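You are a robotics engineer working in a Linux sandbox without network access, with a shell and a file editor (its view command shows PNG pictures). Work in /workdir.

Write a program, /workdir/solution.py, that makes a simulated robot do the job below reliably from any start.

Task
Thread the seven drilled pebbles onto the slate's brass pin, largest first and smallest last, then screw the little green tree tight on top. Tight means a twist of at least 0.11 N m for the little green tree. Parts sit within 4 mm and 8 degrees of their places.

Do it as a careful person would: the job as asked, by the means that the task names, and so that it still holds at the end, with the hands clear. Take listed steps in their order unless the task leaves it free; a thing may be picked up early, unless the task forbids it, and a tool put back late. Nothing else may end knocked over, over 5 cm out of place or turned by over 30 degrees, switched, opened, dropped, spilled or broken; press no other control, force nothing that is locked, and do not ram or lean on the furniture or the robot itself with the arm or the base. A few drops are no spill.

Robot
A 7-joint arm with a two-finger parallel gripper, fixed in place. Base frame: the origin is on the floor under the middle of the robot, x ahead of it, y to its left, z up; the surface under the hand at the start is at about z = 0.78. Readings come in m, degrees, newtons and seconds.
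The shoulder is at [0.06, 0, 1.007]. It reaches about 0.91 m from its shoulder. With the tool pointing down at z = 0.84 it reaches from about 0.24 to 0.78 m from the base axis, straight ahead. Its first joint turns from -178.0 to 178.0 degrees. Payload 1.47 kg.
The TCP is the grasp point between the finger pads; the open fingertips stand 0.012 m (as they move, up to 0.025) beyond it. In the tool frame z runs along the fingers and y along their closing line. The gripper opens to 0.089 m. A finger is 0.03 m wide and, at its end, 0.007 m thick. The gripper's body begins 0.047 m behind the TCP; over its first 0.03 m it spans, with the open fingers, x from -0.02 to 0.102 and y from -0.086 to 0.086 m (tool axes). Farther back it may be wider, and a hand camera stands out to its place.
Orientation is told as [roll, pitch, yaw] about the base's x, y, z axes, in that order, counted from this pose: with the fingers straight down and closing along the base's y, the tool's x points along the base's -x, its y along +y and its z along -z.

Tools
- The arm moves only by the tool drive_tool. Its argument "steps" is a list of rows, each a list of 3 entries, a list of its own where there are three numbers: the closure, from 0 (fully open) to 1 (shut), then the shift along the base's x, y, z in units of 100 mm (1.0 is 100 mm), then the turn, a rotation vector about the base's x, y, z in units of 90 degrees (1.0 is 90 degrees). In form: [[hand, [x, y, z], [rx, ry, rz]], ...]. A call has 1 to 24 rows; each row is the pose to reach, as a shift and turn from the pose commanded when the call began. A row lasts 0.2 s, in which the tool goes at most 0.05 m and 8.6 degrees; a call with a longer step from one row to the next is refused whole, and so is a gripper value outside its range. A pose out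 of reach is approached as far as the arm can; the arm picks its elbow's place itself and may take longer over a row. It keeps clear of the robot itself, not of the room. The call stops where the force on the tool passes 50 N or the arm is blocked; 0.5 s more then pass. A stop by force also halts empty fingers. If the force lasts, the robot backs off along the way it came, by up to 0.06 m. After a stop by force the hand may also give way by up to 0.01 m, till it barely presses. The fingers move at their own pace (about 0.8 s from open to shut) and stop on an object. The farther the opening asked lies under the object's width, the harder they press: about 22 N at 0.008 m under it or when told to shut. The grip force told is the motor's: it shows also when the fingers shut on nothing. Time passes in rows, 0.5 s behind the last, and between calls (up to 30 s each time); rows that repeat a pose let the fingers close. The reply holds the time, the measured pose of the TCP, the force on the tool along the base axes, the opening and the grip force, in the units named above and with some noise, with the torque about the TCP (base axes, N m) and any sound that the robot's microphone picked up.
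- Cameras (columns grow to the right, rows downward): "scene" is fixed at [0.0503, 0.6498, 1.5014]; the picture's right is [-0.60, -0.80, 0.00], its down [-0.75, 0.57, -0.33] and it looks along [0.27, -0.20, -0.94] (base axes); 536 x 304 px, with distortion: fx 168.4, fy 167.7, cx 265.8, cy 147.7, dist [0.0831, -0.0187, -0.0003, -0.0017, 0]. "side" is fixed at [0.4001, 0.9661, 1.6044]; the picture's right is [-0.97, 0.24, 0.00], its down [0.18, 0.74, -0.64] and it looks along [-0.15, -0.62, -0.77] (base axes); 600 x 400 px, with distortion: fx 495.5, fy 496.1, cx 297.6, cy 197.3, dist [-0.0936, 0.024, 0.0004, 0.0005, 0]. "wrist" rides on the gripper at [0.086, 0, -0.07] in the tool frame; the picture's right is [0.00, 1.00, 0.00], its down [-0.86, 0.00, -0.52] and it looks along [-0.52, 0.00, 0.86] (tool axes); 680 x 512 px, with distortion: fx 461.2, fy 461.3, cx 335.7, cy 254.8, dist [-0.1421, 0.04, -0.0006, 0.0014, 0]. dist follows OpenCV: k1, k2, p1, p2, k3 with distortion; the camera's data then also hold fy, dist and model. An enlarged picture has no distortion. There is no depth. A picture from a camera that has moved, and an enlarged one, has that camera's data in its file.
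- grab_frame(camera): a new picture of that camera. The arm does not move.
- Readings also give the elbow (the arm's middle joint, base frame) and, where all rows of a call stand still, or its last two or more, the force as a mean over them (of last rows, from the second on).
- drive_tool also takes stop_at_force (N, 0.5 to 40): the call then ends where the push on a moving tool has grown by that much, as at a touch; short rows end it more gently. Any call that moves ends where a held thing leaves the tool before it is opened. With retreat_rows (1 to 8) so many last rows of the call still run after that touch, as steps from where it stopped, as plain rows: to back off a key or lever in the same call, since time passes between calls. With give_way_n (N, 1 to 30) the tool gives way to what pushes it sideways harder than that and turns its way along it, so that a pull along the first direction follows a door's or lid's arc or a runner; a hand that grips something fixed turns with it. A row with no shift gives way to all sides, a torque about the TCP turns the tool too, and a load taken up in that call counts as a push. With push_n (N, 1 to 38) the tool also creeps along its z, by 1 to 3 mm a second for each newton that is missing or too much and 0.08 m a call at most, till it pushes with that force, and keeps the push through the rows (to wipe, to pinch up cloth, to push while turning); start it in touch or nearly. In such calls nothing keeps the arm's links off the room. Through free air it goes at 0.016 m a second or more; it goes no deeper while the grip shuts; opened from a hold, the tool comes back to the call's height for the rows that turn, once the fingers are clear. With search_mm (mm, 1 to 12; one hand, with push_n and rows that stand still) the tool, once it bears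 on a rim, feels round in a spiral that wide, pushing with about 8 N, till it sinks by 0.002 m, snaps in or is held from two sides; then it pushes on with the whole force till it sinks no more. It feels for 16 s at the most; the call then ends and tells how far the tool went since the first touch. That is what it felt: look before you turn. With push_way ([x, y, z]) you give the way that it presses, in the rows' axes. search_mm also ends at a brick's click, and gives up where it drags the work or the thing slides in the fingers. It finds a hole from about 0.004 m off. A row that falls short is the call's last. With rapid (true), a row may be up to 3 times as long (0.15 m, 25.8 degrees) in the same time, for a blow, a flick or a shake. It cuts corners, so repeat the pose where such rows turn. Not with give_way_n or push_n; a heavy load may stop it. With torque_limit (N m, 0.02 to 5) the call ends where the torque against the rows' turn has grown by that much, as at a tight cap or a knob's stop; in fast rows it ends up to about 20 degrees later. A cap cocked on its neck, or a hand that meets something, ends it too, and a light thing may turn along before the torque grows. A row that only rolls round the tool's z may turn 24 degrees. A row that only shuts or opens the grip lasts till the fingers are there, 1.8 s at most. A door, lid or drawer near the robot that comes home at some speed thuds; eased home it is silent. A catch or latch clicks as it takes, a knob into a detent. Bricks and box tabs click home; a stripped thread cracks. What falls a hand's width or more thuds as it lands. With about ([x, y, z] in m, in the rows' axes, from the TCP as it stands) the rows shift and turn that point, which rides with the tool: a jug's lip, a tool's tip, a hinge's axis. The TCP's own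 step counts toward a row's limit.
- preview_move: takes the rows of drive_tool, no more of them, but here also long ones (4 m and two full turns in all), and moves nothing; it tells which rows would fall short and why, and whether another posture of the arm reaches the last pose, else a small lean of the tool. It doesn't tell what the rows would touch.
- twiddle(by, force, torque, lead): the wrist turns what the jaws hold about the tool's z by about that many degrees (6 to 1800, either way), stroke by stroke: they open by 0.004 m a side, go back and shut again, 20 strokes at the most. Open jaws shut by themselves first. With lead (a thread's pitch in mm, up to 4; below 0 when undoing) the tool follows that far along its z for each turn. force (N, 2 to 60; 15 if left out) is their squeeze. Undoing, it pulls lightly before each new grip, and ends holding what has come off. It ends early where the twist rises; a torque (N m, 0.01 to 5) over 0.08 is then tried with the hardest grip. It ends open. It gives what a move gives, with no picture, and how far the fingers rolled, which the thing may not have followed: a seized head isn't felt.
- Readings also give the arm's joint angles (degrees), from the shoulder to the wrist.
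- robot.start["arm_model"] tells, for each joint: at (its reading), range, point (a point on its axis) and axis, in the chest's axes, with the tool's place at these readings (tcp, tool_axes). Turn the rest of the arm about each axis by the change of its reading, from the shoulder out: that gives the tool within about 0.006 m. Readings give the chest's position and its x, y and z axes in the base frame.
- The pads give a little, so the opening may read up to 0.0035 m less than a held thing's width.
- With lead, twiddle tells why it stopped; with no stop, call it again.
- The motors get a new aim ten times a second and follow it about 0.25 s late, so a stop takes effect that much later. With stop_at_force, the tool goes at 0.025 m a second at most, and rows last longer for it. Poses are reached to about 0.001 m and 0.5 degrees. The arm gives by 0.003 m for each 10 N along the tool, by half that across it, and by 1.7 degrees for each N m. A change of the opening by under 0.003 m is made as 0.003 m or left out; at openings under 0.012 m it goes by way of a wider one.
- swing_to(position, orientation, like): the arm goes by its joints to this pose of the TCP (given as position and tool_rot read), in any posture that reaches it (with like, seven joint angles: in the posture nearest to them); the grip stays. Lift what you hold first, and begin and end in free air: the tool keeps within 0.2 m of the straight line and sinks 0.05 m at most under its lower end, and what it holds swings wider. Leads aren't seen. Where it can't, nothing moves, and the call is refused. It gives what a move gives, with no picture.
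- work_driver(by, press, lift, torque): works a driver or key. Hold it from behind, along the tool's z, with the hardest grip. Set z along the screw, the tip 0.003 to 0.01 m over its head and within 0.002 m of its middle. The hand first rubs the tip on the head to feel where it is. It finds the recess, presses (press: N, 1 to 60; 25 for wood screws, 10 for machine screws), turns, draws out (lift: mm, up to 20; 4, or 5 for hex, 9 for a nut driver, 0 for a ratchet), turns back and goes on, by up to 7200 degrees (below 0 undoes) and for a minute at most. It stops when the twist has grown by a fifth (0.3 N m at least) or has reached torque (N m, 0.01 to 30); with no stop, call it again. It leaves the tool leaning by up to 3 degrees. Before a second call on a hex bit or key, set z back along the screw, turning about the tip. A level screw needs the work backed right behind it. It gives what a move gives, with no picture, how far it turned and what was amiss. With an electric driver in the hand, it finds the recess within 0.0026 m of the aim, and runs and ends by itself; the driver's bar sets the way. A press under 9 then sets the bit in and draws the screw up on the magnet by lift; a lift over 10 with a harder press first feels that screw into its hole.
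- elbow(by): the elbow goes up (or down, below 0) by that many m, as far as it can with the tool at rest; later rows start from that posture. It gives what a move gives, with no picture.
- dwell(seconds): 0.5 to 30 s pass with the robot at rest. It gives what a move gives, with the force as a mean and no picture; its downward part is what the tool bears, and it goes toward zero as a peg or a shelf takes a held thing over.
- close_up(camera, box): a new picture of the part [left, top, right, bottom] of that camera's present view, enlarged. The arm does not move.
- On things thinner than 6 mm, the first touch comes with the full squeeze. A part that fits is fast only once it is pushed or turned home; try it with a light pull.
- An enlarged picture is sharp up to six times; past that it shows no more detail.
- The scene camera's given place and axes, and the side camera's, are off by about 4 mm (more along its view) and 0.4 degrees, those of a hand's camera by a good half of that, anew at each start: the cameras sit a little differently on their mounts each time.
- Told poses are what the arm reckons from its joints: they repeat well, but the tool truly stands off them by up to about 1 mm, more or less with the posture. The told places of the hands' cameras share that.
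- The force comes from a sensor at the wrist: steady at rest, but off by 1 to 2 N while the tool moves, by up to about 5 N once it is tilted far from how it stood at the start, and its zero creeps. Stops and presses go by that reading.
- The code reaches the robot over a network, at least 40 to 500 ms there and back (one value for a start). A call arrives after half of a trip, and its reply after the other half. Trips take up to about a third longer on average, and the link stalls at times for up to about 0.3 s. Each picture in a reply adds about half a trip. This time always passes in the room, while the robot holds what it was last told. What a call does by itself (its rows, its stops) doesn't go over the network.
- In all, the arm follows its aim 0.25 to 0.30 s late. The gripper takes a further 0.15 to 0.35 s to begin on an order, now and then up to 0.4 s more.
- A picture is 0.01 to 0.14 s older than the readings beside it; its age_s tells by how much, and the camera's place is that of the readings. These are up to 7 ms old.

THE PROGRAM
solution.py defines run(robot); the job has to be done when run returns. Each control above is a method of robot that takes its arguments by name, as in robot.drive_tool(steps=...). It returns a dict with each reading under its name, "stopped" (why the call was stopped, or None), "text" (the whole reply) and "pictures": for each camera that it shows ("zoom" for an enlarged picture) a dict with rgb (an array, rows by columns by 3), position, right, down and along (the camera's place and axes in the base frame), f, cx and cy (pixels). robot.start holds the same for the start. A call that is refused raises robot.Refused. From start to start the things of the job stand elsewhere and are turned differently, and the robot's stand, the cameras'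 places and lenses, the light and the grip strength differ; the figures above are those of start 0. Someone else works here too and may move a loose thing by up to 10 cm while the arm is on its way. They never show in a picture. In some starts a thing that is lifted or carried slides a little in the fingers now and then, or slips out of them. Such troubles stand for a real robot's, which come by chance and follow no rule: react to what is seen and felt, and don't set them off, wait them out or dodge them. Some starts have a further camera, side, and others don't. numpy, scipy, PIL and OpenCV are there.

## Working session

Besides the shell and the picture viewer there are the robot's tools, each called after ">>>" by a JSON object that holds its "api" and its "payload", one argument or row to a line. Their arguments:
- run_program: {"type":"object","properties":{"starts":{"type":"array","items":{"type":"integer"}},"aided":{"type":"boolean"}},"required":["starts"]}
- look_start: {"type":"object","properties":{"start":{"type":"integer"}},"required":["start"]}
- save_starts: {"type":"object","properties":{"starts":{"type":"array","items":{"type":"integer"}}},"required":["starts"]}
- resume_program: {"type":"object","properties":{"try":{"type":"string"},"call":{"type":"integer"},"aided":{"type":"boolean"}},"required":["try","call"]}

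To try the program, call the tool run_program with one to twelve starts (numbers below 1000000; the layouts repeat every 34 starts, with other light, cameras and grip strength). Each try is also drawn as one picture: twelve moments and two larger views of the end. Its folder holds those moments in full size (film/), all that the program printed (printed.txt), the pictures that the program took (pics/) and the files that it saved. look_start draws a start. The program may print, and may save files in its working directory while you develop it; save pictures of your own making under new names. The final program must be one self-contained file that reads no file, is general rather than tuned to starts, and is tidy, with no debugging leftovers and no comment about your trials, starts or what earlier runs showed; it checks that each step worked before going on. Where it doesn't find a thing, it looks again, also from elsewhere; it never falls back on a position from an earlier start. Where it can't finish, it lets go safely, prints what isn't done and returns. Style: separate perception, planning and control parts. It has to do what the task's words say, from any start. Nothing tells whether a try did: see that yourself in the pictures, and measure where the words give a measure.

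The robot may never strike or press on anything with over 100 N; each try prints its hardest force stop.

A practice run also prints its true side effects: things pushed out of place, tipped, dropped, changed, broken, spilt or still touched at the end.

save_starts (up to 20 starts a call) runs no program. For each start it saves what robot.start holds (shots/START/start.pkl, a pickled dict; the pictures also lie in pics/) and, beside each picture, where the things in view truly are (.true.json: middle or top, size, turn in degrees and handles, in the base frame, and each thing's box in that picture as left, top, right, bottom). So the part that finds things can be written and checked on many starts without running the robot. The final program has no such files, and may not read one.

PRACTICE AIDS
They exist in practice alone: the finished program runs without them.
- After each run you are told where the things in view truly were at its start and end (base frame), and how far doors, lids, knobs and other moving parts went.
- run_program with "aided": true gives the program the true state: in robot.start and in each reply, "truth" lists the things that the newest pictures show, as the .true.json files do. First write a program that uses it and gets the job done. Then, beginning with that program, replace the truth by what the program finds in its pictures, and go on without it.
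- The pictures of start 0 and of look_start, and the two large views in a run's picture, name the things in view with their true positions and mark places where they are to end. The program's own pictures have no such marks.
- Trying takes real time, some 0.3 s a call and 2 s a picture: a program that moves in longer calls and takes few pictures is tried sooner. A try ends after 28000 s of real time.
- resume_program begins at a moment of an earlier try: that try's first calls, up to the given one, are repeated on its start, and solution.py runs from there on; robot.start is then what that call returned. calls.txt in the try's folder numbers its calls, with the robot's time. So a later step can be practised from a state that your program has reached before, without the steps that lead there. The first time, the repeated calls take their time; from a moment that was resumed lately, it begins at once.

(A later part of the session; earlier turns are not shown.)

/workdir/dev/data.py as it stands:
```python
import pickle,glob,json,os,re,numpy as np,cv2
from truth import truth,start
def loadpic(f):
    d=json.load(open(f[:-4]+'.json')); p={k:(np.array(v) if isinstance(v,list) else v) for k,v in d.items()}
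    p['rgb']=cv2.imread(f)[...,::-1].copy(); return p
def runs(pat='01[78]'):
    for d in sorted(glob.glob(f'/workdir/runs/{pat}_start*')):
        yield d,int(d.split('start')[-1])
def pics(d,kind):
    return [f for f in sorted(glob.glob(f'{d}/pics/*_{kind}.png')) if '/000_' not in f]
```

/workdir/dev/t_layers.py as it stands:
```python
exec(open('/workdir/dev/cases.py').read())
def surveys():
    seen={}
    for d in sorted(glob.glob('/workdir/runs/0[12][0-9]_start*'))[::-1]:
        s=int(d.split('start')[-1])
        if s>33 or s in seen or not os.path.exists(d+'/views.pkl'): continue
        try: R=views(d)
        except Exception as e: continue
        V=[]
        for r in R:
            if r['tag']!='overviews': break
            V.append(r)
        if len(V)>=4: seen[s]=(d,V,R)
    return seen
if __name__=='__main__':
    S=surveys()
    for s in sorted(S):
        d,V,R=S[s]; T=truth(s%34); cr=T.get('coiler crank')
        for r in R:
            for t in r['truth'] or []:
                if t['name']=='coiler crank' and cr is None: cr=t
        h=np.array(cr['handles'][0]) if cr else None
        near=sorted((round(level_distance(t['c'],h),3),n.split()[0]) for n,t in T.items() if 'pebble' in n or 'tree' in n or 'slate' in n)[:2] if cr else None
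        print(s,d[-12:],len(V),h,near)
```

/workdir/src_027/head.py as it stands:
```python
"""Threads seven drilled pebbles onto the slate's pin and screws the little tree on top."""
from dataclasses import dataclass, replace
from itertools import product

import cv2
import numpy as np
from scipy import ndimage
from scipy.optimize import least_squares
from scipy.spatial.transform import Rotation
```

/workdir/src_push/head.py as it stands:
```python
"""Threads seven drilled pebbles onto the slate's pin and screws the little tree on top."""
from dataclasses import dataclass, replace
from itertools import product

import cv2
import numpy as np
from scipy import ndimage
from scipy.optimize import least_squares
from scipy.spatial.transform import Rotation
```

```bash
cd /workdir && cat src/c_perception.py
```

```text
# ---------------------------------------------------------------- perception

class View:
    """One picture with the camera's place and lens; shift and turn correct the told mount."""

    def __init__(self, picture, shift=(0, 0, 0), turn=(0, 0, 0)):
        told = np.stack([picture["right"], picture["down"], picture["along"]], axis=1)
        self.picture = picture
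        self.position = picture["position"] + told @ np.asarray(shift, float)
        self.axes = told @ Rotation.from_rotvec(turn).as_matrix()
        self.focal = np.array([picture["f"], picture.get("fy", picture["f"])])
        self.centre = np.array([picture["cx"], picture["cy"]])
        self.dist = np.array(picture.get("dist", np.zeros(5)), float)
        self.hidden = []            # outlines of what is left out of the picture
        self.hand = None            # TCP and tool axes as the picture was taken

    def project(self, points):
        """Pixels (column, row) of points; NaN for points far outside the lens's field."""
        local = (np.asarray(points, float) - self.position) @ self.axes
        depth = np.where(local[..., 2] > 1e-3, local[..., 2], np.nan)
        a, b = local[..., 0] / depth, local[..., 1] / depth
        r2 = np.where(a * a + b * b < 2.0, a * a + b * b, np.nan)
        k1, k2, p1, p2, k3 = self.dist
        bulge = 1 + r2 * (k1 + r2 * (k2 + r2 * k3))
        u = a * bulge + 2 * p1 * a * b + p2 * (r2 + 2 * a * a)
        v = b * bulge + p1 * (r2 + 2 * b * b) + 2 * p2 * a * b
        return np.stack([u, v], axis=-1) * self.focal + self.centre

    def slide(self, point, z):
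        """The point at height z on the line of sight through point."""
        ray = point - self.position
        return self.position + ray * (z - self.position[2]) / ray[..., 2:]

    def slant(self, point):
        """Tangent of the angle between the line of sight to point and the vertical."""
        return level_distance(point, self.position) / (self.position[2] - point[2])

    def in_hand(self, point):
        """A point in the tool frame."""
        tcp, axes = self.hand
        return axes.T @ (point - tcp)

    def hide_hand(self, opening):
        """Leaves the fingers and the palm out of the picture."""
        tcp, axes = self.hand
        inner, tip = opening / 2 - 0.002, fingertip(opening) + 0.003
        finger = [(inner, tip), (inner + 0.013, tip), (inner, -0.04), (inner + 0.032, -0.04)]
        bodies = [[(x, side * y, z) for x in (-0.018, 0.018) for y, z in finger] for side in (1, -1)]
        bodies.append([(x, y, z) for x in (-0.03, 0.03) for y in (-0.05, 0.05) for z in (-0.046, -0.06)])
        for corners in bodies:
            pixels = self.project(tcp + np.array(corners) @ axes.T)
            pixels = pixels[np.isfinite(pixels).all(axis=1)]
            if len(pixels) > 2:
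                self.hidden.append(cv2.convexHull(np.round(pixels).astype(np.int32)))

    def colours(self, points, grain=0.0):
        """Log colours at a 2-D array of points, smoothed over grain (m); NaN where unseen."""
        image = self.picture["rgb"].astype(np.float32)
        spread = grain * self.focal[0] / np.linalg.norm(points.mean(axis=(0, 1)) - self.position)
        if spread > 0.4:
            image = cv2.GaussianBlur(image, (0, 0), spread)
        image = np.log(image + 8)
        for outline in self.hidden:
            cv2.fillConvexPoly(image, outline, (np.nan,) * 3)
        pixels = np.nan_to_num(self.project(points), nan=-10).astype(np.float32)
        return cv2.remap(image, pixels[..., 0], pixels[..., 1], cv2.INTER_LINEAR,
                         borderMode=cv2.BORDER_CONSTANT, borderValue=(np.nan,) * 3)


def square_grid(centre, half, step, az=0.0):
    """Level grid of points; its columns run along az."""
    ticks = np.arange(-round(half / step), round(half / step) + 1) * step
    return centre + ticks[None, :, None] * heading(az) + ticks[:, None, None] * heading(az + 90)


def polar_grid(centre, angles, radii):
    ways = np.array([heading(angle) for angle in angles])
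    return centre + ways[:, None, :] * np.asarray(radii)[None, :, None]


def tint(colours):
    return colours[..., [0, 2]] - colours[..., 1:2]


def off_colour(kind, tints):
    """How far tints lie from this pebble's, which glare may fade; infinite where another's fits clearly better."""
    offs = {each: np.min([np.linalg.norm(tints - fade * np.array(each.tint), axis=-1) for fade in (1, 0.8, 0.6)], axis=0)
            for each in KINDS}
    return np.where(offs[kind] < np.min(list(offs.values()), axis=0) + 0.08, offs[kind], np.inf)


def is_grey(colours):
    t = tint(colours)
    return (t[..., 0] > -0.12) & (t[..., 0] < 0.24) & (np.abs(t[..., 1]) < 0.2)


def is_brass(colours):
    t = tint(colours)
    return (t[..., 1] < -0.35) & (t[..., 0] > -0.05) & (t[..., 0] < -0.62 * t[..., 1])


def is_leaf(colours):
    t = tint(colours)
    return (t[..., 0] < -0.25) & (t[..., 1] < -0.2)


def is_wood(colours):
    t = tint(colours)
    return (t[..., 0] > 0.17) & (t[..., 1] > -1.6 * t[..., 0]) & (t[..., 1] < 0.03)


def greenness(colours):
    """From 0 for wood to 1 for green paint."""
    return np.nan_to_num(np.clip((0.2 - tint(colours)[..., 0]) / 0.3, 0, 1))


def ring_mean(image, inner, outer):
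    """Mean of image over a ring (radii in cells) round each cell."""
    y, x = np.ogrid[-int(outer):int(outer) + 1, -int(outer):int(outer) + 1]
    ring = ((np.hypot(x, y) >= inner) & (np.hypot(x, y) <= outer)).astype(np.float32)
    return cv2.filter2D(image.astype(np.float32), -1, ring / ring.sum(), borderType=cv2.BORDER_CONSTANT)


def peaks(score, least, apart, most):
    """Cells (row, column) of the highest local maxima, the best first."""
    score = np.nan_to_num(score, nan=-np.inf)
    cells = np.argwhere((score >= ndimage.maximum_filter(score, 2 * apart + 1)) & (score > least))
    chosen = []
    for cell in sorted(map(tuple, cells), key=lambda cell: -score[cell]):
        if all(np.hypot(cell[0] - other[0], cell[1] - other[1]) > apart for other in chosen):
            chosen.append(cell)
        if len(chosen) == most:
            break
    return chosen


def best_first(things):
    return sorted(things, key=lambda thing: -thing.score)


@dataclass
class Stray:
    """A thing that stands, leans or is wedged in, so that it has to be drawn clear before it can be taken."""
    place: np.ndarray
    edge: float = None      # azimuth of the long axis, for a pebble that stands on its edge
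    stroke: float = 0.045   # how far it has to be drawn


@dataclass
class Pebble:
    """A pebble that lies flat."""
    kind: Kind
    place: np.ndarray       # the middle of the hole's upper end
    yaw: float              # azimuth of the long axis
    score: float

    @property
    def name(self):
        return self.kind.name

    @property
    def sure(self):
        return self.score > 0.28

    def columns(self):
        """Upright cylinders (x, y, top, radius) that cover it."""
        reach = (self.kind.length - self.kind.width) / 2 * heading(self.yaw)
        return [(*(self.place + share * reach), self.kind.width / 2) for share in (-1, 0, 1)]

    def found_again(self, view):
        """This pebble as a view from close by shows it, or None."""
        pebbles = find_pebbles(view, self.place, 0.02, [self.kind])
        if not pebbles:
            return None
        return replace(pebbles[0], yaw=self.yaw + wrap(pebbles[0].yaw - self.yaw, 180))


def find_pebbles(view, centre, half, kinds=KINDS):
    """The drilled pebbles that lie on the bench round centre, the best match first."""
    points = square_grid(at_height(centre, BENCH_Z + 0.016), half, 0.001)
    light = view.colours(points, 0.0005).max(axis=2)
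    unseen = ndimage.maximum_filter(np.isnan(light), 9)
    light = np.nan_to_num(light)
    blurred = cv2.GaussianBlur(light, (0, 0), 1.2)
    around = np.min([np.roll(blurred, np.round(7.5 * heading(a)[:2]).astype(int), axis=(0, 1))
                     for a in range(0, 360, 30)], axis=0)
    depth = np.where(unseen, 0, around - blurred)
    darkness = np.where(depth > 0.1, ring_mean(light, 5, 8) - ring_mean(light, 0, 3), 0)
    matches = [match_outline(view, points[cell], BENCH_Z, kinds) for cell in peaks(darkness, 0.2, 8, 40)]
    return best_first(pebble for pebble in matches if pebble and pebble.score > 0.15)


def match_outline(view, hole, floor, kinds=KINDS):
    """The pebble whose colour and outline are seen round this hole, or None."""
    angles, radii = np.arange(0, 360, 5.0), np.arange(0.004, 0.052, 0.0005)
    middle = at_height(hole, floor + 0.009)
    points = polar_grid(middle, angles, radii)
    colours = view.colours(points, 0.0003)
    colours[np.linalg.norm(points - view.slide(hole, middle[2]), axis=2) < 0.006] = np.nan
    face = colours[:, radii < 0.0125]
    if np.isnan(face).mean() > 0.7:
        return None
    face_tint = np.nanmedian(tint(face), axis=(0, 1))
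    change = np.roll(colours, -2, axis=1) - np.roll(colours, 2, axis=1)
    edge = np.hypot(change.mean(axis=2), 2.5 * np.linalg.norm(tint(change), axis=2))
    edge[:, :2] = edge[:, -2:] = np.nan
    seen = np.isfinite(edge)
    edge = np.nan_to_num(edge ** 2 / (edge ** 2 + 0.2 ** 2))
    on_outline = 0.5 * (edge + ndimage.maximum_filter1d(edge, 5, axis=1))
    within = np.maximum.accumulate(edge, axis=1)
    away = view.slant(middle) * np.cos(np.radians(angles - azimuth(middle - view.position)))
    flank = 0.004 * away ** 2 - 0.0015 * away          # a slanting look shows the pebble's side too
    yaws, rays = np.arange(0, 180, 3.0), np.arange(len(angles))
    best = None
    for kind in kinds:
        off = off_colour(kind, face_tint)
        if off > 0.3:
            continue
        outline = kind.radius(angles[None] - yaws[:, None]) + flank + 0.0003
        cells = np.minimum(np.round((outline - radii[0]) / 0.0005).astype(int), len(radii) - 1)
        visible = seen[rays, cells]
        fit = (on_outline[rays, cells] - 0.8 * within[rays, cells - 10]) * visible
        scores = fit.sum(axis=1) / np.maximum(visible.sum(axis=1), 0.85 * len(angles)) - 0.3 * off
        if best is None or scores.max() > best.score:
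            best = Pebble(kind, at_height(hole, floor + kind.height - 0.001),
                          float(yaws[scores.argmax()]), float(scores.max()))
    return best if best and best.score > 0.1 else None


def find_stray_pebbles(view, centre, half, kind):
    """Ovals of this pebble's colour, of any shape that it can show from above, the best match first."""
    step = 0.0015
    points = square_grid(at_height(centre, BENCH_Z + 0.021), half, step)
    colours = view.colours(points, 0.0005)
    down, across = np.gradient(np.dstack([colours.mean(axis=2), 2.5 * tint(colours)]), axis=(0, 1))
    slopes = np.nan_to_num(across + 1j * down)
    edges = ((slopes ** 2).sum(axis=2) / ((np.abs(slopes) ** 2).sum(axis=2) + 0.04 ** 2)).astype(np.complex64)
    best, edge_yaws = np.zeros(edges.shape, np.float32), np.full(edges.shape, None)
    for yaw, length, width in product(range(0, 180, 12), kind.length * np.array([0.86, 0.93, 1.0, 1.08]),
                                      np.linspace(kind.height, 1.08 * kind.width, 7)):
        kernel = oval_kernel(yaw, length / step, width / step)
        fit = cv2.filter2D(edges.real, -1, kernel.real) + cv2.filter2D(edges.imag, -1, kernel.imag)
        edge_yaws[fit > best] = yaw if width < 0.58 * length else None
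        best = np.maximum(best, fit)
    score = best * ring_mean(off_colour(kind, tint(colours)) < 0.22, 0, 5)
    dbg('   stray scores', [round(float(score[cell]), 2) for cell in peaks(score, 0.55, 10, 8)])
    return [Stray(points[cell], edge_yaws[cell]) for cell in peaks(score, 0.65, 10, 8)]


def oval_kernel(yaw, length, width):
    """A pebble's outline (sizes in cells) as squared complex normals, which match edges of either sign."""
    angles = np.arange(0, 360, 5.0)
    unit = oval_radius(1, 1, angles) * np.exp(1j * np.radians(angles))
    rim = (length * unit.real + 1j * width * unit.imag) * np.exp(1j * np.radians(yaw))
    normals = 1j * (np.roll(rim, 1) - np.roll(rim, -1))
    kernel = np.zeros((65, 65), np.complex64)
    cells = np.round(rim + 32 + 32j)
    np.add.at(kernel, (cells.imag.astype(int), cells.real.astype(int)), (normals / np.abs(normals)) ** 2 / len(rim))
    return kernel


def find_slates(view, centre, half):
    """Places where the slate may stand, as (score, tip of its pin): a grey patch under a brass tip."""
    points = square_grid(at_height(centre, SLATE_TOP - 0.008), half, 0.002)
    colours = view.colours(points, 0.001)
    seen = np.isfinite(colours[..., 0])
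    grey = is_grey(colours) & (colours[..., 1] < 5.4)
    within = ring_mean(grey, 12, 27) / np.maximum(ring_mean(seen, 12, 27), 0.75)
    beyond = ring_mean(grey, 36, 44) / np.maximum(ring_mean(seen, 36, 44), 0.3)
    brass = is_brass(view.colours(points + (PIN_TOP - 0.005 - points[0, 0, 2]) * UP, 0.0005))
    tips = ndimage.maximum_filter(ring_mean(brass, 0, 1), 9)
    patch = cv2.GaussianBlur(within - beyond, (0, 0), 2)
    return [(float(patch[cell] + 0.5 * tips[cell]), at_height(points[cell], PIN_TOP))
            for cell in peaks(patch, 0.45, 25, 3)]


def rim_strength(colours, radius, angles):
    """For each cell, how much of a circle (radius in cells) round it runs along a colour edge."""
    colours = cv2.GaussianBlur(colours, (0, 0), 1.2)
    slopes = np.gradient(colours, axis=(0, 1))
    total = np.zeros(colours.shape[:2], np.float32)
    for angle in angles:
        x, y = heading(angle)[:2]
        across = np.nan_to_num(np.linalg.norm(x * slopes[1] + y * slopes[0], axis=2))
        shift = np.float32([[1, 0, -radius * x], [0, 1, -radius * y]])
        total += cv2.warpAffine((across / (across + 0.06)).astype(np.float32), shift, total.shape[::-1])
    return total / len(angles)


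def find_pin(view, near, half):
    """The pin's tip, seen from above within half of near and taken at near's height, or None."""
    step = 0.0001
    points = square_grid(near - 0.001 * UP, half + PIN_RADIUS, step)
    colours = view.colours(points)
    angles = np.arange(0, 360, 10.0)
    if view.slant(near) > 0.03:                         # the shaft joins the tip's nearer side
        angles = azimuth(near - view.position) + np.linspace(-95, 95, 25)
    brass = is_brass(colours) | (colours[..., 1] > 5.5)
    score = rim_strength(colours, PIN_RADIUS / step, angles) * ring_mean(brass, 0, 0.85 * PIN_RADIUS / step)
    cell = np.unravel_index(score.argmax(), score.shape)
    dbg('   pin score %.2f' % score[cell], points[cell], 'slant %.2f' % view.slant(near))
    return points[cell] + 0.001 * UP if score[cell] > 0.3 else None


def fit_mount(sightings):
    """The camera's true shift and turn on the hand, from (view, pin's tip) seen in several poses."""
    pixels = [view.project(tip) for view, tip in sightings]
    first = sightings[0][1]

    def misfit(x):
        errors = []
        for (view, tip), pixel in zip(sightings, pixels):
            seen = View(view.picture, x[:3], x[3:6]).project(first + x[6:]) - pixel
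            errors.append(seen / view.focal * np.linalg.norm(tip - view.position) / 0.00025)
        return np.r_[np.concatenate(errors), x[:3] / 0.003, x[3:6] / 0.004, x[8] / 0.001]

    fit = least_squares(misfit, np.zeros(9), loss="soft_l1", x_scale=0.001)
    dbg('   mount', fit.x * 1000, 'res', fit.fun[:-7] * 0.25)
    return fit.x[:3], fit.x[3:6], first + fit.x[6:]


@dataclass
class Tree:
    """The tree as it lies on its side."""
    nut: np.ndarray         # the middle of the nut
    yaw: float              # azimuth from the nut to the crown
    score: float
    name = TREE

    @property
    def place(self):
        return self.along(CROWN_AT / 2)

    @property
    def sure(self):
        return self.score > 0.62

    def along(self, distance):
        """The point on the tree's axis that far from the nut's middle."""
        slope = np.radians(TREE_SLOPE)
        return self.nut + distance * (np.cos(slope) * heading(self.yaw) + np.sin(slope) * UP)

    def columns(self):
        """Upright cylinders (x, y, top, radius) that cover it."""
        return [(*(self.along(distance) + radius * UP), radius) for distance, radius
                in ((0, NUT_RADIUS), (CROWN_AT / 2, 0.006), (CROWN_AT, CROWN_RADIUS))]

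    def found_again(self, view):
        """The tree as a view from close by shows it, or None."""
        trees = find_trees(view, self.place, 0.075)
        if not trees:
            return None
        return replace(trees[0], yaw=self.yaw + wrap(trees[0].yaw - self.yaw))


def is_foliage(view, points):
    """Where a millimetre grid of points shows speckled green."""
    colours = view.colours(points, 0.0004)
    light = np.nan_to_num(colours[..., 1], nan=4.5)
    rough = ring_mean(np.abs(light - cv2.GaussianBlur(light, (0, 0), 2)) > 0.09, 0, 4)
    return is_leaf(colours) & (rough > 0.25)


def find_trees(view, centre, half):
    """Brass nuts on the bench with a green crown at the right distance, the best match first."""
    points = square_grid(at_height(centre, BENCH_Z + 0.016), half, 0.001)
    crown = is_foliage(view, points + 0.010 * UP)
    brass = is_brass(view.colours(points, 0.0004))
    nuts = ring_mean(brass, 0, 8) - ring_mean(brass, 15, 20)
    trees = []
    for cell in peaks(nuts, 0.3, 15, 12):
        offsets = points[crown] - points[cell]
        distance = np.hypot(offsets[:, 0], offsets[:, 1])
        near = offsets[(distance > 0.035) & (distance < 0.072)]
        if len(near) < 100:
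            continue
        middle = np.median(near, axis=0)
        bunched = (np.linalg.norm(near - middle, axis=1) < 0.026).sum()
        score = float(nuts[cell] * min(1.0, bunched / 300))
        if score > 0.3:
            rough = Tree(at_height(points[cell], BENCH_Z + NUT_RADIUS + 0.001), azimuth(middle), score)
            trees.append(centre_tree(view, rough))
    return best_first(filter(None, trees))


def centre_tree(view, tree):
    """The tree, placed by its nut's free end and its crown's middle; None if the nut hasn't the right size."""
    points = square_grid(tree.nut, 0.028, 0.0004)
    brass = ndimage.binary_opening(is_brass(view.colours(points, 0.0002)), np.ones((4, 4)))
    blobs, count = ndimage.label(ndimage.binary_closing(brass, np.ones((6, 6))))
    crown = square_grid(tree.along(CROWN_AT), 0.032, 0.0004)
    leaves = crown[is_leaf(view.colours(crown, 0.0002))]
    if not count or len(leaves) < 200:
        return None
    nut = points[blobs == 1 + np.bincount(blobs.ravel())[1:].argmax()]
    around = np.radians(np.arange(0, 360, 10))[:, None]
    for _ in range(2):
        way, side = heading(tree.yaw), heading(tree.yaw + 90)
        rim = np.cos(around) * side + np.sin(around) * np.cross(tree.along(1) - tree.nut, side)
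        rim = view.slide(tree.along(-NUT_LENGTH / 2) + NUT_RADIUS * rim, tree.nut[2])
        along = np.percentile(nut @ way, 0.5) - (rim @ way).min()
        flanks = np.percentile((nut - tree.nut) @ side, (1, 99))
        skew = np.percentile((leaves - tree.nut) @ side, (0.5, 99.5)).mean() - flanks.mean()
        tree = Tree(tree.nut + along * way + flanks.mean() * side, tree.yaw + np.degrees(skew / CROWN_AT), tree.score)
    return tree if 0.015 < np.ptp(flanks) < 0.032 else None


def find_stray_trees(view, centre, half):
    """Patches of foliage that may be the tree's crown, the densest first."""
    points = square_grid(at_height(centre, BENCH_Z + 0.033), half, 0.001)
    density = cv2.GaussianBlur(ring_mean(is_foliage(view, points), 0, 1000 * CROWN_RADIUS), (0, 0), 4)
    return [Stray(points[cell], stroke=0.085) for cell in peaks(density, 0.04, 30, 12)]


def find_hole(view, near):
    """The middle of the lower end of the held pebble's hole, seen from straight above, or None."""
    step, chamfer = 0.00012, 0.002 * UP
    points = square_grid(near + chamfer, 0.018, step)
    colours = view.colours(points)
    score = rim_strength(colours, HOLE_RADIUS / step, np.arange(0, 360, 10.0))
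    cell = np.unravel_index(score.argmax(), score.shape)
    dbg('   hole score %.2f' % score[cell], (points[cell] - near) * 1000)
    return points[cell] - chamfer if score[cell] > 0.57 else None


def find_held_nut(view, near, az):
    """The middle of the held nut's lower end, taken at near's height, by the rear part of its rim; or None."""
    step = 0.0002
    points = square_grid(near, 0.009 + NUT_RADIUS, step, az)
    middle = len(points) // 2
    score = rim_strength(view.colours(points), NUT_RADIUS / step, np.linspace(135, 225, 31))[middle]
    found = peaks(score[None], 0.85 * score.max(), 5, 3)
    dbg('   nut', [(round(float(score[c]), 2), round((c - middle) * step * 1000, 1)) for _, c in peaks(score[None], 0.3, 5, 4)])
    return points[middle, min(found)[1]] if score.max() > 0.4 else None


def shows_crown(view, middle):
    """Whether the tree's crown stands round middle, seen from above."""
    points = square_grid(middle, 0.04, 0.001)
    leaves = points[is_leaf(view.colours(points, 0.0004))]
    dbg('   crown', len(leaves), (np.median(leaves, axis=0) - middle) * 1000 if len(leaves) else '')
    return len(leaves) > 300 and level_distance(np.median(leaves, axis=0), middle) < 0.012


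class Ground:
    """A map of the bench from many views: where it is bare, and how near the clutter is."""
    STEP, HALF = 0.005, 1.1

    def __init__(self, shoulder):
        self.points = square_grid(at_height(shoulder, BENCH_Z), self.HALF, self.STEP)
        self.seen = np.zeros(self.points.shape[:2], int)
        self.wood = np.zeros_like(self.seen)
        self.green = np.zeros(self.seen.shape, np.float32)
        self.bare = np.ones(self.seen.shape, bool)
        self.room = np.ones(self.seen.shape)
        self.fixtures = []          # upright cylinders (x, y, top, radius) over the tall clutter
        self.beyond_stand = np.linalg.norm(self.points[..., :2] - shoulder[:2], axis=2) > 0.56

    def add(self, view):
        colours = view.colours(self.points, 0.002)
        self.seen += np.isfinite(colours[..., 0])
        self.wood += is_wood(colours)
        self.green += greenness(colours)

    def mark_clutter(self, columns):
        """Clutter is every sizeable patch that isn't wood, apart from the known things' columns."""
        known = np.zeros(self.seen.shape, bool)
        for x, y, _, radius in columns:
            known |= np.hypot(self.points[..., 0] - x, self.points[..., 1] - y) < radius + 0.014
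        free = known | (2 * self.wood >= np.maximum(self.seen, 1))
        self.fixtures = self.coiler_columns(np.where(known, 0, self.green / np.maximum(self.seen, 1)))
        self.bare = ring_mean(free, 0, 3) > 0.65
        patches = ndimage.binary_opening(~free & (self.seen > 0) & self.beyond_stand, np.ones((5, 5)))
        if patches.any():
            self.room = ndimage.distance_transform_edt(~patches) * self.STEP

    def coiler_columns(self, green):
        """Columns over the wire coiler, found by its green plate, whose back the spool hides; none if it isn't seen."""
        offsets, matches = square_grid(np.zeros(3), 0.13, self.STEP), []
        for az in range(0, 360, 5):
            along, back = np.abs(offsets @ heading(az)), offsets @ heading(az + 90)
            plate = (along < 0.075) & (np.abs(back) < 0.065) & ((along > 0.035) | (back < 0.01))
            border = ~plate & (along < 0.095) & (np.abs(back) < 0.085)
            fit = cv2.filter2D(green, -1, plate / plate.sum() - border / border.sum())
            matches.append((fit.max(), az, np.unravel_index(fit.argmax(), fit.shape)))
        fit, az, cell = max(matches)
        dbg('   coiler %.2f' % fit, az, self.points[cell])
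        return [(*(self.points[cell] + along * heading(az) + back * heading(az + 90) + height * UP), radius)
                for along, back, height, radius in COILER if fit > 0.4]

    def cells(self, points):
        cells = np.round((points[..., :2] - self.points[0, 0, :2]) / self.STEP).astype(int)
        cells = np.clip(cells, 0, len(self.room) - 1)
        return cells[..., 1], cells[..., 0]

    def room_at(self, points):
        """Level distance from each point to the nearest clutter."""
        return self.room[self.cells(points)]

    def is_bare(self, point):
        return self.bare[self.cells(point)]


class Scene:
    """What is known of the job's things."""

    def __init__(self, shoulder):
        self.ground = Ground(shoulder)
        self.loose = {}             # name: Pebble or Tree, for what lies about
        self.last_seen = {}         # name: place, kept when a thing is lost
        self.stacked = []           # the kinds on the pin, from the bottom up
        self.tree_on_pin = False
        self.pin = np.array([np.nan, np.nan, PIN_TOP])      # its tip
        self.pin_lost = False
        self.bench_places = []      # where things have lain, so there is bench

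    def wanted(self):
        """Names of the things that are not on the pin yet."""
        return [kind.name for kind in KINDS if kind not in self.stacked] + ([] if self.tree_on_pin else [TREE])

    def note(self, view, centre, half):
        """Takes in the wanted things that a view shows lying on the bench, and gives them, the best match first."""
        found = [thing for thing in find_pebbles(view, centre, half) + find_trees(view, centre, half)
                 if thing.name in self.wanted() and self.is_credible(view, thing)]
        for thing in reversed(found):
            known = self.loose.get(thing.name)
            moved = known and thing.sure and level_distance(thing.place, known.place) > 0.015
            if known is None or moved or thing.score > known.score:
                self.keep(thing)
        return found

    def keep(self, thing):
        self.loose[thing.name], self.last_seen[thing.name] = thing, thing.place
        dbg_thing(thing.name, thing)

    def is_credible(self, view, thing):
        """A doubtful match counts only on bare bench, and none counts on the slate or in the stack's picture."""
        points = np.array(thing.columns())[:, :3]
        on_cairn = any(level_distance(point, self.pin) < SLATE_RADIUS - 0.012 or self.behind_stack(view, point)
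                       for point in points)
        return not on_cairn and (thing.sure or all(map(self.ground.is_bare, points)))

    def behind_stack(self, view, point):
        return any(level_distance(view.slide(point, top), self.pin) < radius - 0.004
                   for _, _, top, radius in self.cairn_columns()[1:])

    def strays(self, view, centre, half, name):
        """What a view shows that may be this thing in an awkward pose, the best match first."""
        if name == TREE:
            found = find_stray_trees(view, centre, half)
        else:
            found = find_stray_pebbles(view, centre, half, next(kind for kind in KINDS if kind.name == name))
        others = self.loose_columns(but=name)
        dbg('   strays', [(np.round(s.place[:2], 3).tolist(), s.edge, bool(self.ground.is_bare(s.place))) for s in found])
        return [stray for stray in found
                if self.ground.is_bare(stray.place) and not self.behind_stack(view, stray.place)
                and all(level_distance(stray.place, column) > column[3] - 0.004 for column in others)]

    def level(self):
        """Height of the stack's top."""
        return SLATE_TOP + sum(kind.height for kind in self.stacked)

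    def top(self):
        """Height of the tallest of the job's things."""
        return self.pin[2] + (TREE_LENGTH if self.tree_on_pin else 0)

    def cairn_columns(self):
        x, y, _ = self.pin
        tops = SLATE_TOP + np.cumsum([kind.height for kind in self.stacked])
        return ([(x, y, SLATE_TOP - 0.003, SLATE_RADIUS - 0.006), (x, y, self.pin[2], PIN_RADIUS + 0.004)]
                + [(x, y, top, kind.length / 2) for top, kind in zip(tops, self.stacked)])

    def loose_columns(self, but=None):
        return [column for name, thing in self.loose.items() if name != but for column in thing.columns()]

    def obstacles(self, but=None):
        """Columns over all that the hand has to keep clear of."""
        return self.cairn_columns() + self.loose_columns(but) + self.ground.fixtures
```

```bash
cd /workdir && cat src/e_control.py && cat dev/quiet.py && cat dev/odd_tree.py && cat dev/sum.sh && ls runs | tail -20
```

```text
# ---------------------------------------------------------------- control

class Trouble(Exception):
    """A step didn't work; the job goes on from a fresh look."""


class Arm:
    """Moves the hand, and keeps the pose last commanded, from which drive_tool counts its rows."""

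    def __init__(self, robot):
        self.robot = robot
        self.reading = robot.start
        self.closure = 0.0
        self.held = None            # the grasp, while there is a thing between the jaws
        self.tcp, self.axes = self.measured()

    def measured(self):
        return np.array(self.reading["position"]), axes_of(self.reading["tool_rot"])

    def point(self, offset):
        """Where a point of the hand (tool frame) is."""
        tcp, axes = self.measured()
        return tcp + axes @ offset

    def offset(self, point):
        """A point in the tool frame."""
        tcp, axes = self.measured()
        return axes.T @ (point - tcp)

    @property
    def pose(self):
        return Pose(self.tcp, *attitude_of(self.axes))

    @property
    def joints(self):
        return np.array(self.reading["joint angles"])

    @property
    def opening(self):
        return self.reading["opening"]

    @property
    def force(self):
        return np.array(self.reading.get("mean force", self.reading["wrist_force"]))

    def check_hold(self):
        if self.held and self.opening < self.held.width - 0.012:
            self.held = None
            raise Trouble("it slipped out of the fingers")

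    def drive(self, poses, **options):
        """Drives through (tcp, axes) poses; False if the robot stopped on the way."""
        for first in range(0, len(poses), 24):
            part = poses[first:first + 24]
            rows = [[self.closure, ((tcp - self.tcp) * 10).tolist(),
                     (Rotation.from_matrix(axes @ self.axes.T).as_rotvec(degrees=True) / 90).tolist()]
                    for tcp, axes in part]
            self.reading = self.robot.drive_tool(steps=rows, **options)
            dbg_move('drive', self.reading, options)
            short = bool(self.reading["stopped"]) or "out of reach" in self.reading["text"]
            self.tcp, self.axes = self.stopping_place([(self.tcp, self.axes)] + part) if short else part[-1]
            self.check_hold()
            if short:
                return False
        return True

    def stopping_place(self, poses):
        """The commanded pose after a stop: on the rows' line, as far along as the hand got."""
        tcp, axes = self.measured()
        between = [(a + share * (b - a), Rotation.from_matrix(p + share * (q - p)).as_matrix())
                   for (a, p), (b, q) in zip(poses, poses[1:]) for share in np.linspace(0, 1, 21)]
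        misses = [np.linalg.norm(a - tcp) + 0.05 * np.linalg.norm(p - axes) for a, p in between]
        return between[np.argmin(misses)] if min(misses) < 0.004 else (tcp, axes)

    def move(self, goal, step=0.04, turn=7.5, rest=1, **options):
        """Goes straight to a pose, or to a place of the TCP; False if the robot stopped on the way."""
        tcp, axes = (goal.tcp, goal.axes) if isinstance(goal, Pose) else (goal, self.axes)
        rotation = Rotation.from_matrix(axes @ self.axes.T).as_rotvec()
        rows = int(np.ceil(max(1, np.linalg.norm(tcp - self.tcp) / step, np.degrees(np.linalg.norm(rotation)) / turn)))
        poses = [(self.tcp + share * (tcp - self.tcp), Rotation.from_rotvec(share * rotation).as_matrix() @ self.axes)
                 for share in np.arange(1, rows + 1) / rows]
        return self.drive(poses + poses[-1:] * rest, **options)

    def go(self, goal, **options):
        """Like move, where a stop on the way is a trouble."""
        if not self.move(goal, **options):
            raise Trouble("the hand was stopped on its way")

    def bring(self, offset, point, **options):
        """Shifts the hand so that a point of it (tool frame) comes to point."""
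        self.go(point - self.axes @ offset, **options)

    def wipe(self, stroke, force):
        """Shifts the hand by stroke while it presses down with this force."""
        self.move(self.tcp + stroke, step=0.003, push_n=force, push_way=[0, 0, -1])
        self.tcp = self.measured()[0]

    def set_jaws(self, opening):
        """Sets the opening that the next rows ask for."""
        self.closure = float(np.clip(1 - opening / FULL_OPENING, 0, 1))

    def jaws(self, opening):
        self.set_jaws(opening)
        self.drive([(self.tcp, self.axes)] * 3)

    def feel(self):
        """The force at rest."""
        self.drive([(self.tcp, self.axes)] * 4)
        return self.force

    def twist(self, count):
        """The torque about the vertical at rest, as the mean of the last reading and further ones."""
        readings = [self.reading["moment"][2]]
        while len(readings) < count:
            self.drive([(self.tcp, self.axes)])
            readings.append(self.reading["moment"][2])
        return float(np.mean(readings))

    def swing(self, tcp, axes, joints):
        self.reading = self.robot.swing_to(position=tcp.tolist(), orientation=tool_rot_of(axes).tolist(),
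                                           like=joints.tolist())
        dbg_move('swing', self.reading, np.round(joints))
        self.tcp, self.axes = self.measured() if self.reading["stopped"] else (tcp, axes)
        self.check_hold()
        if self.reading["stopped"]:
            raise Trouble("the arm was stopped in a swing")


class Camera:
    """The wrist camera, with the correction of its mount."""

    def __init__(self, robot, arm):
        self.robot, self.arm = robot, arm
        self.lens = robot.start["pictures"]["wrist"]
        self.correction = (np.zeros(3), np.zeros(3))
        self.mount_axes = arm.measured()[1].T @ View(self.lens).axes
        self.told_mounts = [arm.offset(self.lens["position"])]

    @property
    def mount(self):
        """The camera's told place in the tool frame; the arm creeps between a reading and a picture, hence the mean."""
        return np.mean(self.told_mounts, axis=0)

    def view(self, reply, name):
        picture, axes = reply["pictures"][name], self.arm.measured()[1]
        self.told_mounts.append(self.arm.offset(picture["position"]))
        view = View(picture, *self.correction)
        view.hand = (picture["position"] - axes @ self.mount, axes)
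        view.hide_hand(self.arm.opening)
        dbg_view(view, dict(self.arm.reading, truth=reply.get('truth')), (view.hand[0] - self.arm.tcp) * 1000)
        return view

    def whole(self):
        return self.view(self.robot.grab_frame(camera="wrist"), "wrist")

    def close_up(self, point, radius):
        """An enlarged view of what lies within radius of point."""
        right, down, along = (self.arm.measured()[1] @ self.mount_axes).T
        told = dict(self.lens, position=self.arm.point(self.mount), right=right, down=down, along=along)
        guess = View(told, *self.correction)
        rows, columns = self.lens["rgb"].shape[:2]
        high = np.clip(guess.focal[0] * radius / ((point - guess.position) @ along), rows / 12, rows / 2)
        half = np.array([high * columns / rows, high])
        middle = np.clip(np.nan_to_num(guess.project(point)), half, np.array([columns, rows]) - half)
        box = [int(edge) for edge in (*(middle - half), *(middle + half))]
        return self.view(self.robot.close_up(camera="wrist", box=box), "zoom")

import builtins, pickle
_log = open('log.txt', 'w'); _views = []; _truth = {}
np.set_printoptions(precision=4, suppress=True, linewidth=200)
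def dbg(*a): builtins.print(*a, file=_log, flush=True)
def dbg_move(tag, o, extra=''):
    dbg(tag, o['t'], o['position'], o['tool_rot'], 'F', o['wrist_force'], 'M', o['moment'], 'op', o['opening'], 'q', [round(q) for q in o['joint angles']], extra if len(extra) else '', (o['stopped'] or '')[:70], 'OUT' if 'out of reach' in o['text'] else '', ' '.join('SOUND ' + w for w in ('thud', 'crack', 'click', 'clatter') if w in o['text']))
def dbg_view(view, o, drift):
    import sys
    f = sys._getframe(3)
    for t in o.get('truth') or []: _truth[t['name']] = t
    _views.append(dict(tag=f.f_code.co_name, line=f.f_lineno, position=view.position, axes=view.axes, hidden=view.hidden, hand=view.hand, told=view.picture['position'], tcp=o['position'], rot=o['tool_rot'], opening=o['opening'], truth=o.get('truth'), t=o['t']))
    dbg('view', len(_views) - 1, f.f_code.co_name, o['t'], 'drift', np.round(drift, 1))
    pickle.dump(_views, open('views.pkl', 'wb'))
def dbg_thing(name, thing):
    if thing is None: return dbg('   not seen', name)
    t = _truth.get('little green tree' if name == 'tree' else name + ' drilled pebble')
    err = '' if t is None else 'err %s yaw %.0f tilt %s z %s' % (np.round((thing.place - t['centre'])[:2] * 1000, 1), wrap(thing.yaw - t['yaw'], 180), t['tilt'], t['centre'][2])
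    dbg('   seen', name, thing.place, 'yaw %.0f score %.2f' % (thing.yaw, thing.score), err)
def dbg_end(job): dbg('END', job.scene.wanted(), job.tight, job.arm.reading['t'])


def misplace(job, name, mode, rng):
    arm, scene, P = job.arm, job.scene, job.planner
    thing = job.locate(name); home = thing.place
    if isinstance(thing, Stray): return
    cols = scene.cairn_columns() + scene.loose_columns(but=name)
    if mode in ('edge', 'down'):
        gs = [tree_grasp(thing, thing.yaw + 180, -35, False)] if name == TREE else [pebble_grasp(thing, thing.yaw + t, -35) for t in (90, 270)]
        g, q = P.cheapest([(P.crowding(g.pose, g.opening, cols), g.pose, g) for g in gs], arm.joints)
        if g is None: mode = 'rim'
        else: g = replace(g, joints=q)
    if mode not in ('edge', 'down'): g = P.grasp(thing, arm.joints)
    if g is None: return
    thing = job.grip(thing, g); g = arm.held
    mid = arm.offset(thing.place - (0 if name == TREE else thing.kind.height / 2) * UP)
    job.rise()
    opts = []
    for _ in range(60):
        az = rng.uniform(0, 360); lean = g.pose.lean; way = heading(az)
        half = 0.02 if name == TREE else thing.kind.width / 2
        hand = az + 180 + rng.uniform(-70, 70)
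        if mode == 'slate': p = at_height(scene.pin, SLATE_TOP + (0.024 if name == TREE else 0.013)) + ((0.045 if scene.stacked else 0.012) + half * 0.6) * way
        elif mode == 'rim': p = at_height(scene.pin, SLATE_TOP + (0.024 if name == TREE else 0.013)) + rng.uniform(0.068, 0.078) * way
        elif mode == 'other':
            o = [t for n, t in scene.loose.items() if n != TREE]
            if not o: mode = 'rim'; continue
            o = o[rng.integers(len(o))]; p = at_height(o.place, BENCH_Z + 0.031) + (o.kind.radius(az - o.yaw) + 0.006) * way
        else:
            sp = [s for s in P.bench_spots() if P.room_round(s) > 0.07]; p = sp[rng.integers(len(sp))]
            lean = {'edge': 55, 'down': 65, 'up': lean + 80}[mode]
            p = at_height(p, BENCH_Z + {'edge': half, 'down': 0.044, 'up': 0.033}[mode] - 0.002)
        pose = pose_with(mid, p, hand, lean)
        if mode == 'up': pose = pose.at(pose.tcp[2] + 0.03); lean = 70
        opts.append((P.crowding(pose.at(pose.tcp[2] + 0.004), g.opening, scene.cairn_columns() + scene.loose_columns()) + rng.uniform(0, 2), pose, pose))
    pose, q = P.cheapest(opts, arm.joints)
    if pose is None: return
    job.travel(pose.at(P.travel_height(pose)), q)
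    arm.move(pose, step=0.005, stop_at_force=3)
    job.let_go(); job.rise()
    _truth.pop('little green tree' if name == TREE else name + ' drilled pebble', None)
    job.look_down_on(pose.tcp, 1.1); job.camera.whole()
    t = _truth.get('little green tree' if name == TREE else name + ' drilled pebble')
    dbg('!! MISPLACED', name, mode, t and (t['centre'], t['tilt'], 'from pin %.3f' % level_distance(t['centre'], scene.pin)), 'view', len(_views) - 1)
    scene.last_seen[name] = home



def do(self):
    self.persist(self.survey); self.persist(self.calibrate)
    rng = np.random.default_rng(int(abs(self.scene.pin[0]) * 1e3))
    def fetch(): self.take(TREE)
    self.persist(fetch); self.free_hand()
    for mode in ('down', 'up', 'down', 'rim'):
        try: misplace(self, TREE, mode, rng)
        except (Trouble, self.robot.Refused, ValueError) as t: dbg('!! misplace failed', t)
        self.persist(fetch); dbg('!! FETCHED'); self.free_hand()
Job.do = do
#!/bin/bash
# sum.sh NNN : the troubles of a batch
for d in /workdir/runs/$1_start*; do echo "--- $(basename $d) $(grep END $d/log.txt | cut -c1-80)"; awk '/^==/{step=$2" "$3} /^!!|SOUND/{print "   " step ": " (/SOUND/ ? "t " $2 " " substr($0,index($0,"SOUND")) : $0)} /hole shift/{if($3>1.5) print "   " step ": hole shift " $3} /after False/{print "   " step ": not seen on stack"}' $d/log.txt | cut -c1-150; done
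025_start21
025_start28
025_start5
026_start12
026_start20
026_start4
027_start12
027_start20
027_start4
028_start38
028_start41
028_start45
028_start46
028_start47
028_start48
028_start59
028_start66
029_start32
029_start4
029_start9
```

```bash
cd /workdir && grep -n -E '^!!|^==|SOUND' runs/029_start9/log.txt | cut -c1-220 | tail -40; n=$(grep -n '!! drag' runs/029_start9/log.txt | tail -1 | cut -d: -f1); sed -n "$n,+16p" runs/029_start9/log.txt | cut -c1-230
```

```text
633:!! refused 2
634:!! refused 1
636:!! refused 0
647:!! no route
653:!! refused 4
654:!! refused 3
655:!! refused 2
657:!! refused 1
659:!! refused 0
661:!! refused 4
662:!! refused 3
663:!! refused 2
664:!! refused 1
665:!! refused 0
672:!! refused 4
675:!! refused 4
677:!! refused 3
678:!! refused 2
680:!! refused 1
682:!! refused 0
684:!! refused 4
685:!! refused 3
686:!! refused 2
687:!! refused 1
689:!! refused 0
693:!! refused 4
694:!! refused 3
696:!! refused 2
698:!! refused 1
700:!! refused 0
702:!! refused 4
703:!! refused 3
705:!! refused 2
706:!! refused 1
708:!! refused 0
712:!! refused 4
713:!! refused 3
715:!! refused 2
716:!! refused 1
718:!! refused 0
!! drag Stray(place=array([0.3071, 0.4237, 0.7982]), edge=None, stroke=0.045) Pose(tcp=array([0.3071, 0.4237, 0.8329]), az=60, lean=0) [-0.    -0.045  0.   ]
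   route 1
swing 619.9 [0.3067, 0.424, 0.9883] [0.3, -0.1, -120.2] F [0.2, -0.3, 0.4] M [0.05, 0.04, 0.01] op 0.0888 q [57, 3, 3, 110, 0, 67, 0] [ 60.   3.  -0. 110.  -0.  67.  -0.]   
drive 622.3 [0.3068, 0.4238, 0.9883] [0.3, -0.1, -120.2] F [0.0, -0.3, 0.5] M [0.06, 0.01, 0.01] op 0.0 q [57, 3, 3, 110, 0, 67, 0]    
drive 627.0 [0.3069, 0.424, 0.898] [0.3, -0.1, -120.2] F [-0.3, -0.5, 0.7] M [0.07, -0.03, 0.01] op 0.0 q [57, 8, 3, 119, -1, 53, 1] {'stop_at_force': 3}   
drive 632.5 [0.3067, 0.4233, 0.8501] [0.3, -0.1, -120.2] F [0.0, -0.2, 0.4] M [0.04, 0.01, 0.02] op 0.0 q [56, 13, 4, 122, -2, 46, 1] {'stop_at_force': 2}   
drive 633.8 [0.3071, 0.4239, 0.849] [0.3, -0.1, -120.2] F [0.1, -0.4, 0.9] M [0.08, 0.04, 0.01] op 0.0 q [56, 13, 4, 122, -2, 46, 1] {'stop_at_force': 2} stopped in row 3: the force on the tool changed by as much as was aske  
drive 637.8 [0.3068, 0.3787, 0.8384] [0.3, -0.1, -120.2] F [-0.2, -0.2, 0.5] M [0.03, -0.02, 0.02] op 0.0 q [54, 8, 3, 131, -1, 42, -2] {'push_n': 3, 'push_way': [0, 0, -1]}   SOUND thud
drive 639.7 [0.3071, 0.3784, 0.9878] [-0.1, 0.0, -120.2] F [0.0, -0.2, 0.7] M [0.03, 0.02, 0.01] op 0.0 q [53, -4, 4, 118, 0, 66, -3]    
!! trouble: it lies awkwardly
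== fetch
drive 641.4 [0.3071, 0.3785, 0.9877] [-0.1, 0.0, -120.2] F [0.1, -0.4, 0.5] M [0.06, 0.03, 0.01] op 0.0161 q [53, -4, 4, 118, 0, 66, -3]    
drive 644.0 [0.3071, 0.3785, 0.9877] [-0.1, 0.0, -120.2] F [-0.1, -0.3, 0.6] M [0.06, 0.01, 0.01] op 0.0888 q [53, -4, 4, 118, 0, 66, -3]    
   route 1
swing 645.4 [0.2886, 0.3918, 1.0957] [-0.1, 31.4, -120.5] F [0.2, -0.9, 0.5] M [0.08, 0.05, 0.05] op 0.0888 q [58, -28, 1, 134, 1, 42, -1] [ 60. -28.  -0. 134.  -0.  42.   0.]   
view 56 views_round 645.4 drift [ 0.  -0.4  0.4]
   strays [([0.502, 0.386], None, True)]
```

```bash
cd /workdir && for d in runs/*_start*; do [ -f $d/log.txt ] && awk -v d=$d '/^==/{step=$2" "$3} /slipped/{ if (step ~ /fit_tree/) print d, step, $0}' $d/log.txt; done | cut -c1-120; echo; for d in runs/*_start*; do [ -f $d/log.txt ] && grep -q '== fit_tree' $d/log.txt && echo $d; done | wc -l
```

```text
runs/028_start38 fit_tree  !! trouble: it slipped out of the fingers

23
```

```bash
cd /workdir && cat dev/t_plan.py && cat dev/lib.py && ls dev
```

```text
exec(open('/workdir/dev/t_layers.py').read().split("if __name__")[0])
import time
SV=surveys(); H=pickle.load(open('/workdir/dev/handles.pkl','rb'))
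def scene_of(i):
    s=start(i); T=truth(i); K=Kinematics(s); S=Scene(K.shoulder); S.pin=at_height(T['slate cairn base']['c'],PIN_TOP)
    for k in KINDS:
        t=T[k.name+' drilled pebble']; S.keep(Pebble(k,at_height(t['c'],BENCH_Z+k.height-0.001),t['yaw'],1))
    t=T['little green tree']; y=t['yaw']+180; S.keep(Tree(at_height(t['c']-0.027*heading(y),BENCH_Z+NUT_RADIUS+0.001),y,1))
    S.bench_places=[t.place for t in S.loose.values()]
    for r in SV[i][1]: S.ground.add(view_of(r))
    S.ground.mark_clutter(S.cairn_columns()+S.loose_columns())
    return s,K,S
def handle_gap(pose,opening,h):
    sp=hand_spheres(opening); c=pose.tcp+sp[:,:3]@pose.axes.T
    pts=h+np.linspace(-0.03,0.014,8)[:,None]*heading(-45)
    d=c[:,None]-pts[None]; d[...,2]=np.maximum(d[...,2],0)
    return (np.linalg.norm(d,axis=2)-sp[:,3:]-0.012).min()
if __name__=='__main__':
  for i in sorted(SV):
   for fix in (1,):
    s,K,S=scene_of(i); P=Planner(K,S); q=np.array(s['joint angles']); out=[]
    if not fix: S.ground.fixtures=[]
    for name,kind in [(k.name,k) for k in KINDS]+[(TREE,None)]:
        g=P.grasp(S.loose[name],q); th=S.loose.pop(name)
        if g is None:
            d=P.drag(Stray(th.place),q); out.append(name+':NONE drag %s'%(d[0] and (d[0].az,d[0].lean,d[2]),)); continue
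        gap=handle_gap(g.pose,g.opening,H[i])
        if gap<0.02 or not g.fits_pin: out.append('%s:%d/%d%s gap %.0f'%(name,wrap(g.pose.az-K.radial(g.pose.tcp)),g.pose.lean,'' if g.fits_pin else ' FETCH',gap*1000))
        p,q=P.over_pin(np.array([-0.015,0,0.02]),49 if kind else g.pose.lean+80,S.level() if kind else PIN_TOP,g.opening,g.joints)
        gap=handle_gap(p,g.opening,H[i])
        if gap<0.02: out.append('pin %s gap %.0f'%(name,gap*1000))
        if kind: S.stacked.append(kind)
    print(i,'fix' if fix else 'old',*out,sep=' | ',flush=True)
import sys,glob; sys.path.insert(0,'/workdir/dev')
from data import *
VERBOSE=False
def dbg(*a):
    if VERBOSE: print(*a)
dbg_move=dbg_view=dbg_thing=dbg_end=lambda *a:None
for f in ['/workdir/src/head.py']+sorted(glob.glob('/workdir/src/[a-z]_*.py')): exec(compile(open(f).read(),f,'exec'))
np.set_printoptions(precision=3,suppress=True,linewidth=200)
def tile(ims,cols,out='/workdir/dev/a.jpg'):
    h=max(i.shape[0] for i in ims); w=max(i.shape[1] for i in ims); rows=-(-len(ims)//cols)
    M=np.zeros((rows*h,cols*w,3),np.uint8)
    for n,i in enumerate(ims):
        i=np.nan_to_num(i).clip(0,255).astype(np.uint8)
        if i.ndim==2: i=np.dstack([i]*3)
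        M[n//cols*h:n//cols*h+i.shape[0],n%cols*w:n%cols*w+i.shape[1]]=i
    cv2.imwrite(out,M[...,::-1],[1,92])
def views(d):
    "the recorded views of a run, as (record, View)"
    R=pickle.load(open(d+'/views.pkl','rb')); F=sorted(f for f in glob.glob(d+'/pics/*.png') if '/000_' not in f); out=[]; i=0
    for r in R:
        while i<len(F) and np.abs(np.array(json.load(open(F[i][:-4]+'.json'))['position'])-r['told']).max()>2e-4: i+=1
        if i==len(F): break
        r['file']=F[i]; i+=1; out.append(r)
    return out
def view_of(r):
    v=View(loadpic(r['file'])); v.position,v.axes,v.hidden=r['position'],r['axes'],r['hidden']; v.hand=r.get('hand'); return v
def label(im,t):
    im=np.ascontiguousarray(np.nan_to_num(im).clip(0,255).astype(np.uint8)); cv2.putText(im,t,(3,14),0,0.45,(255,255,0),1); return im
a.jpg
arm0.py
b.jpg
build.sh
cases.py
collect1.py
data.py
drop.py
ed.py
feas.py
gaps.py
handles.pkl
layout.py
lib.py
lib0.py
m_scene_0.jpg
m_scene_1.jpg
m_scene_2.jpg
m_side_0.jpg
m_side_1.jpg
m_side_2.jpg
m_wrist_0.jpg
m_wrist_1.jpg
m_wrist_2.jpg
m_wrist_3.jpg
mont.py
mt.py
odd.py
odd_tree.py
p.sh
prof.py
quiet.py
run1.py
run2.py
run3.py
run4.py
run5.py
scores.py
show.py
stats.py
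stray.py
sum.sh
t_coil.py
t_coil2.py
t_coil3.py
t_coil4.py
t_coil5.py
t_hole.py
t_hole2.py
t_hole3.py
t_hull.py
t_layers.py
t_layers2.py
t_off.py
t_pin.py
t_plan.py
t_reach.py
t_stray.py
t_stree.py
t_survey.py
t_tint.py
t_tree.py
t_tree2.py
top.jpg
tree2.pkl
trees.pkl
tri.py
truth.py
```

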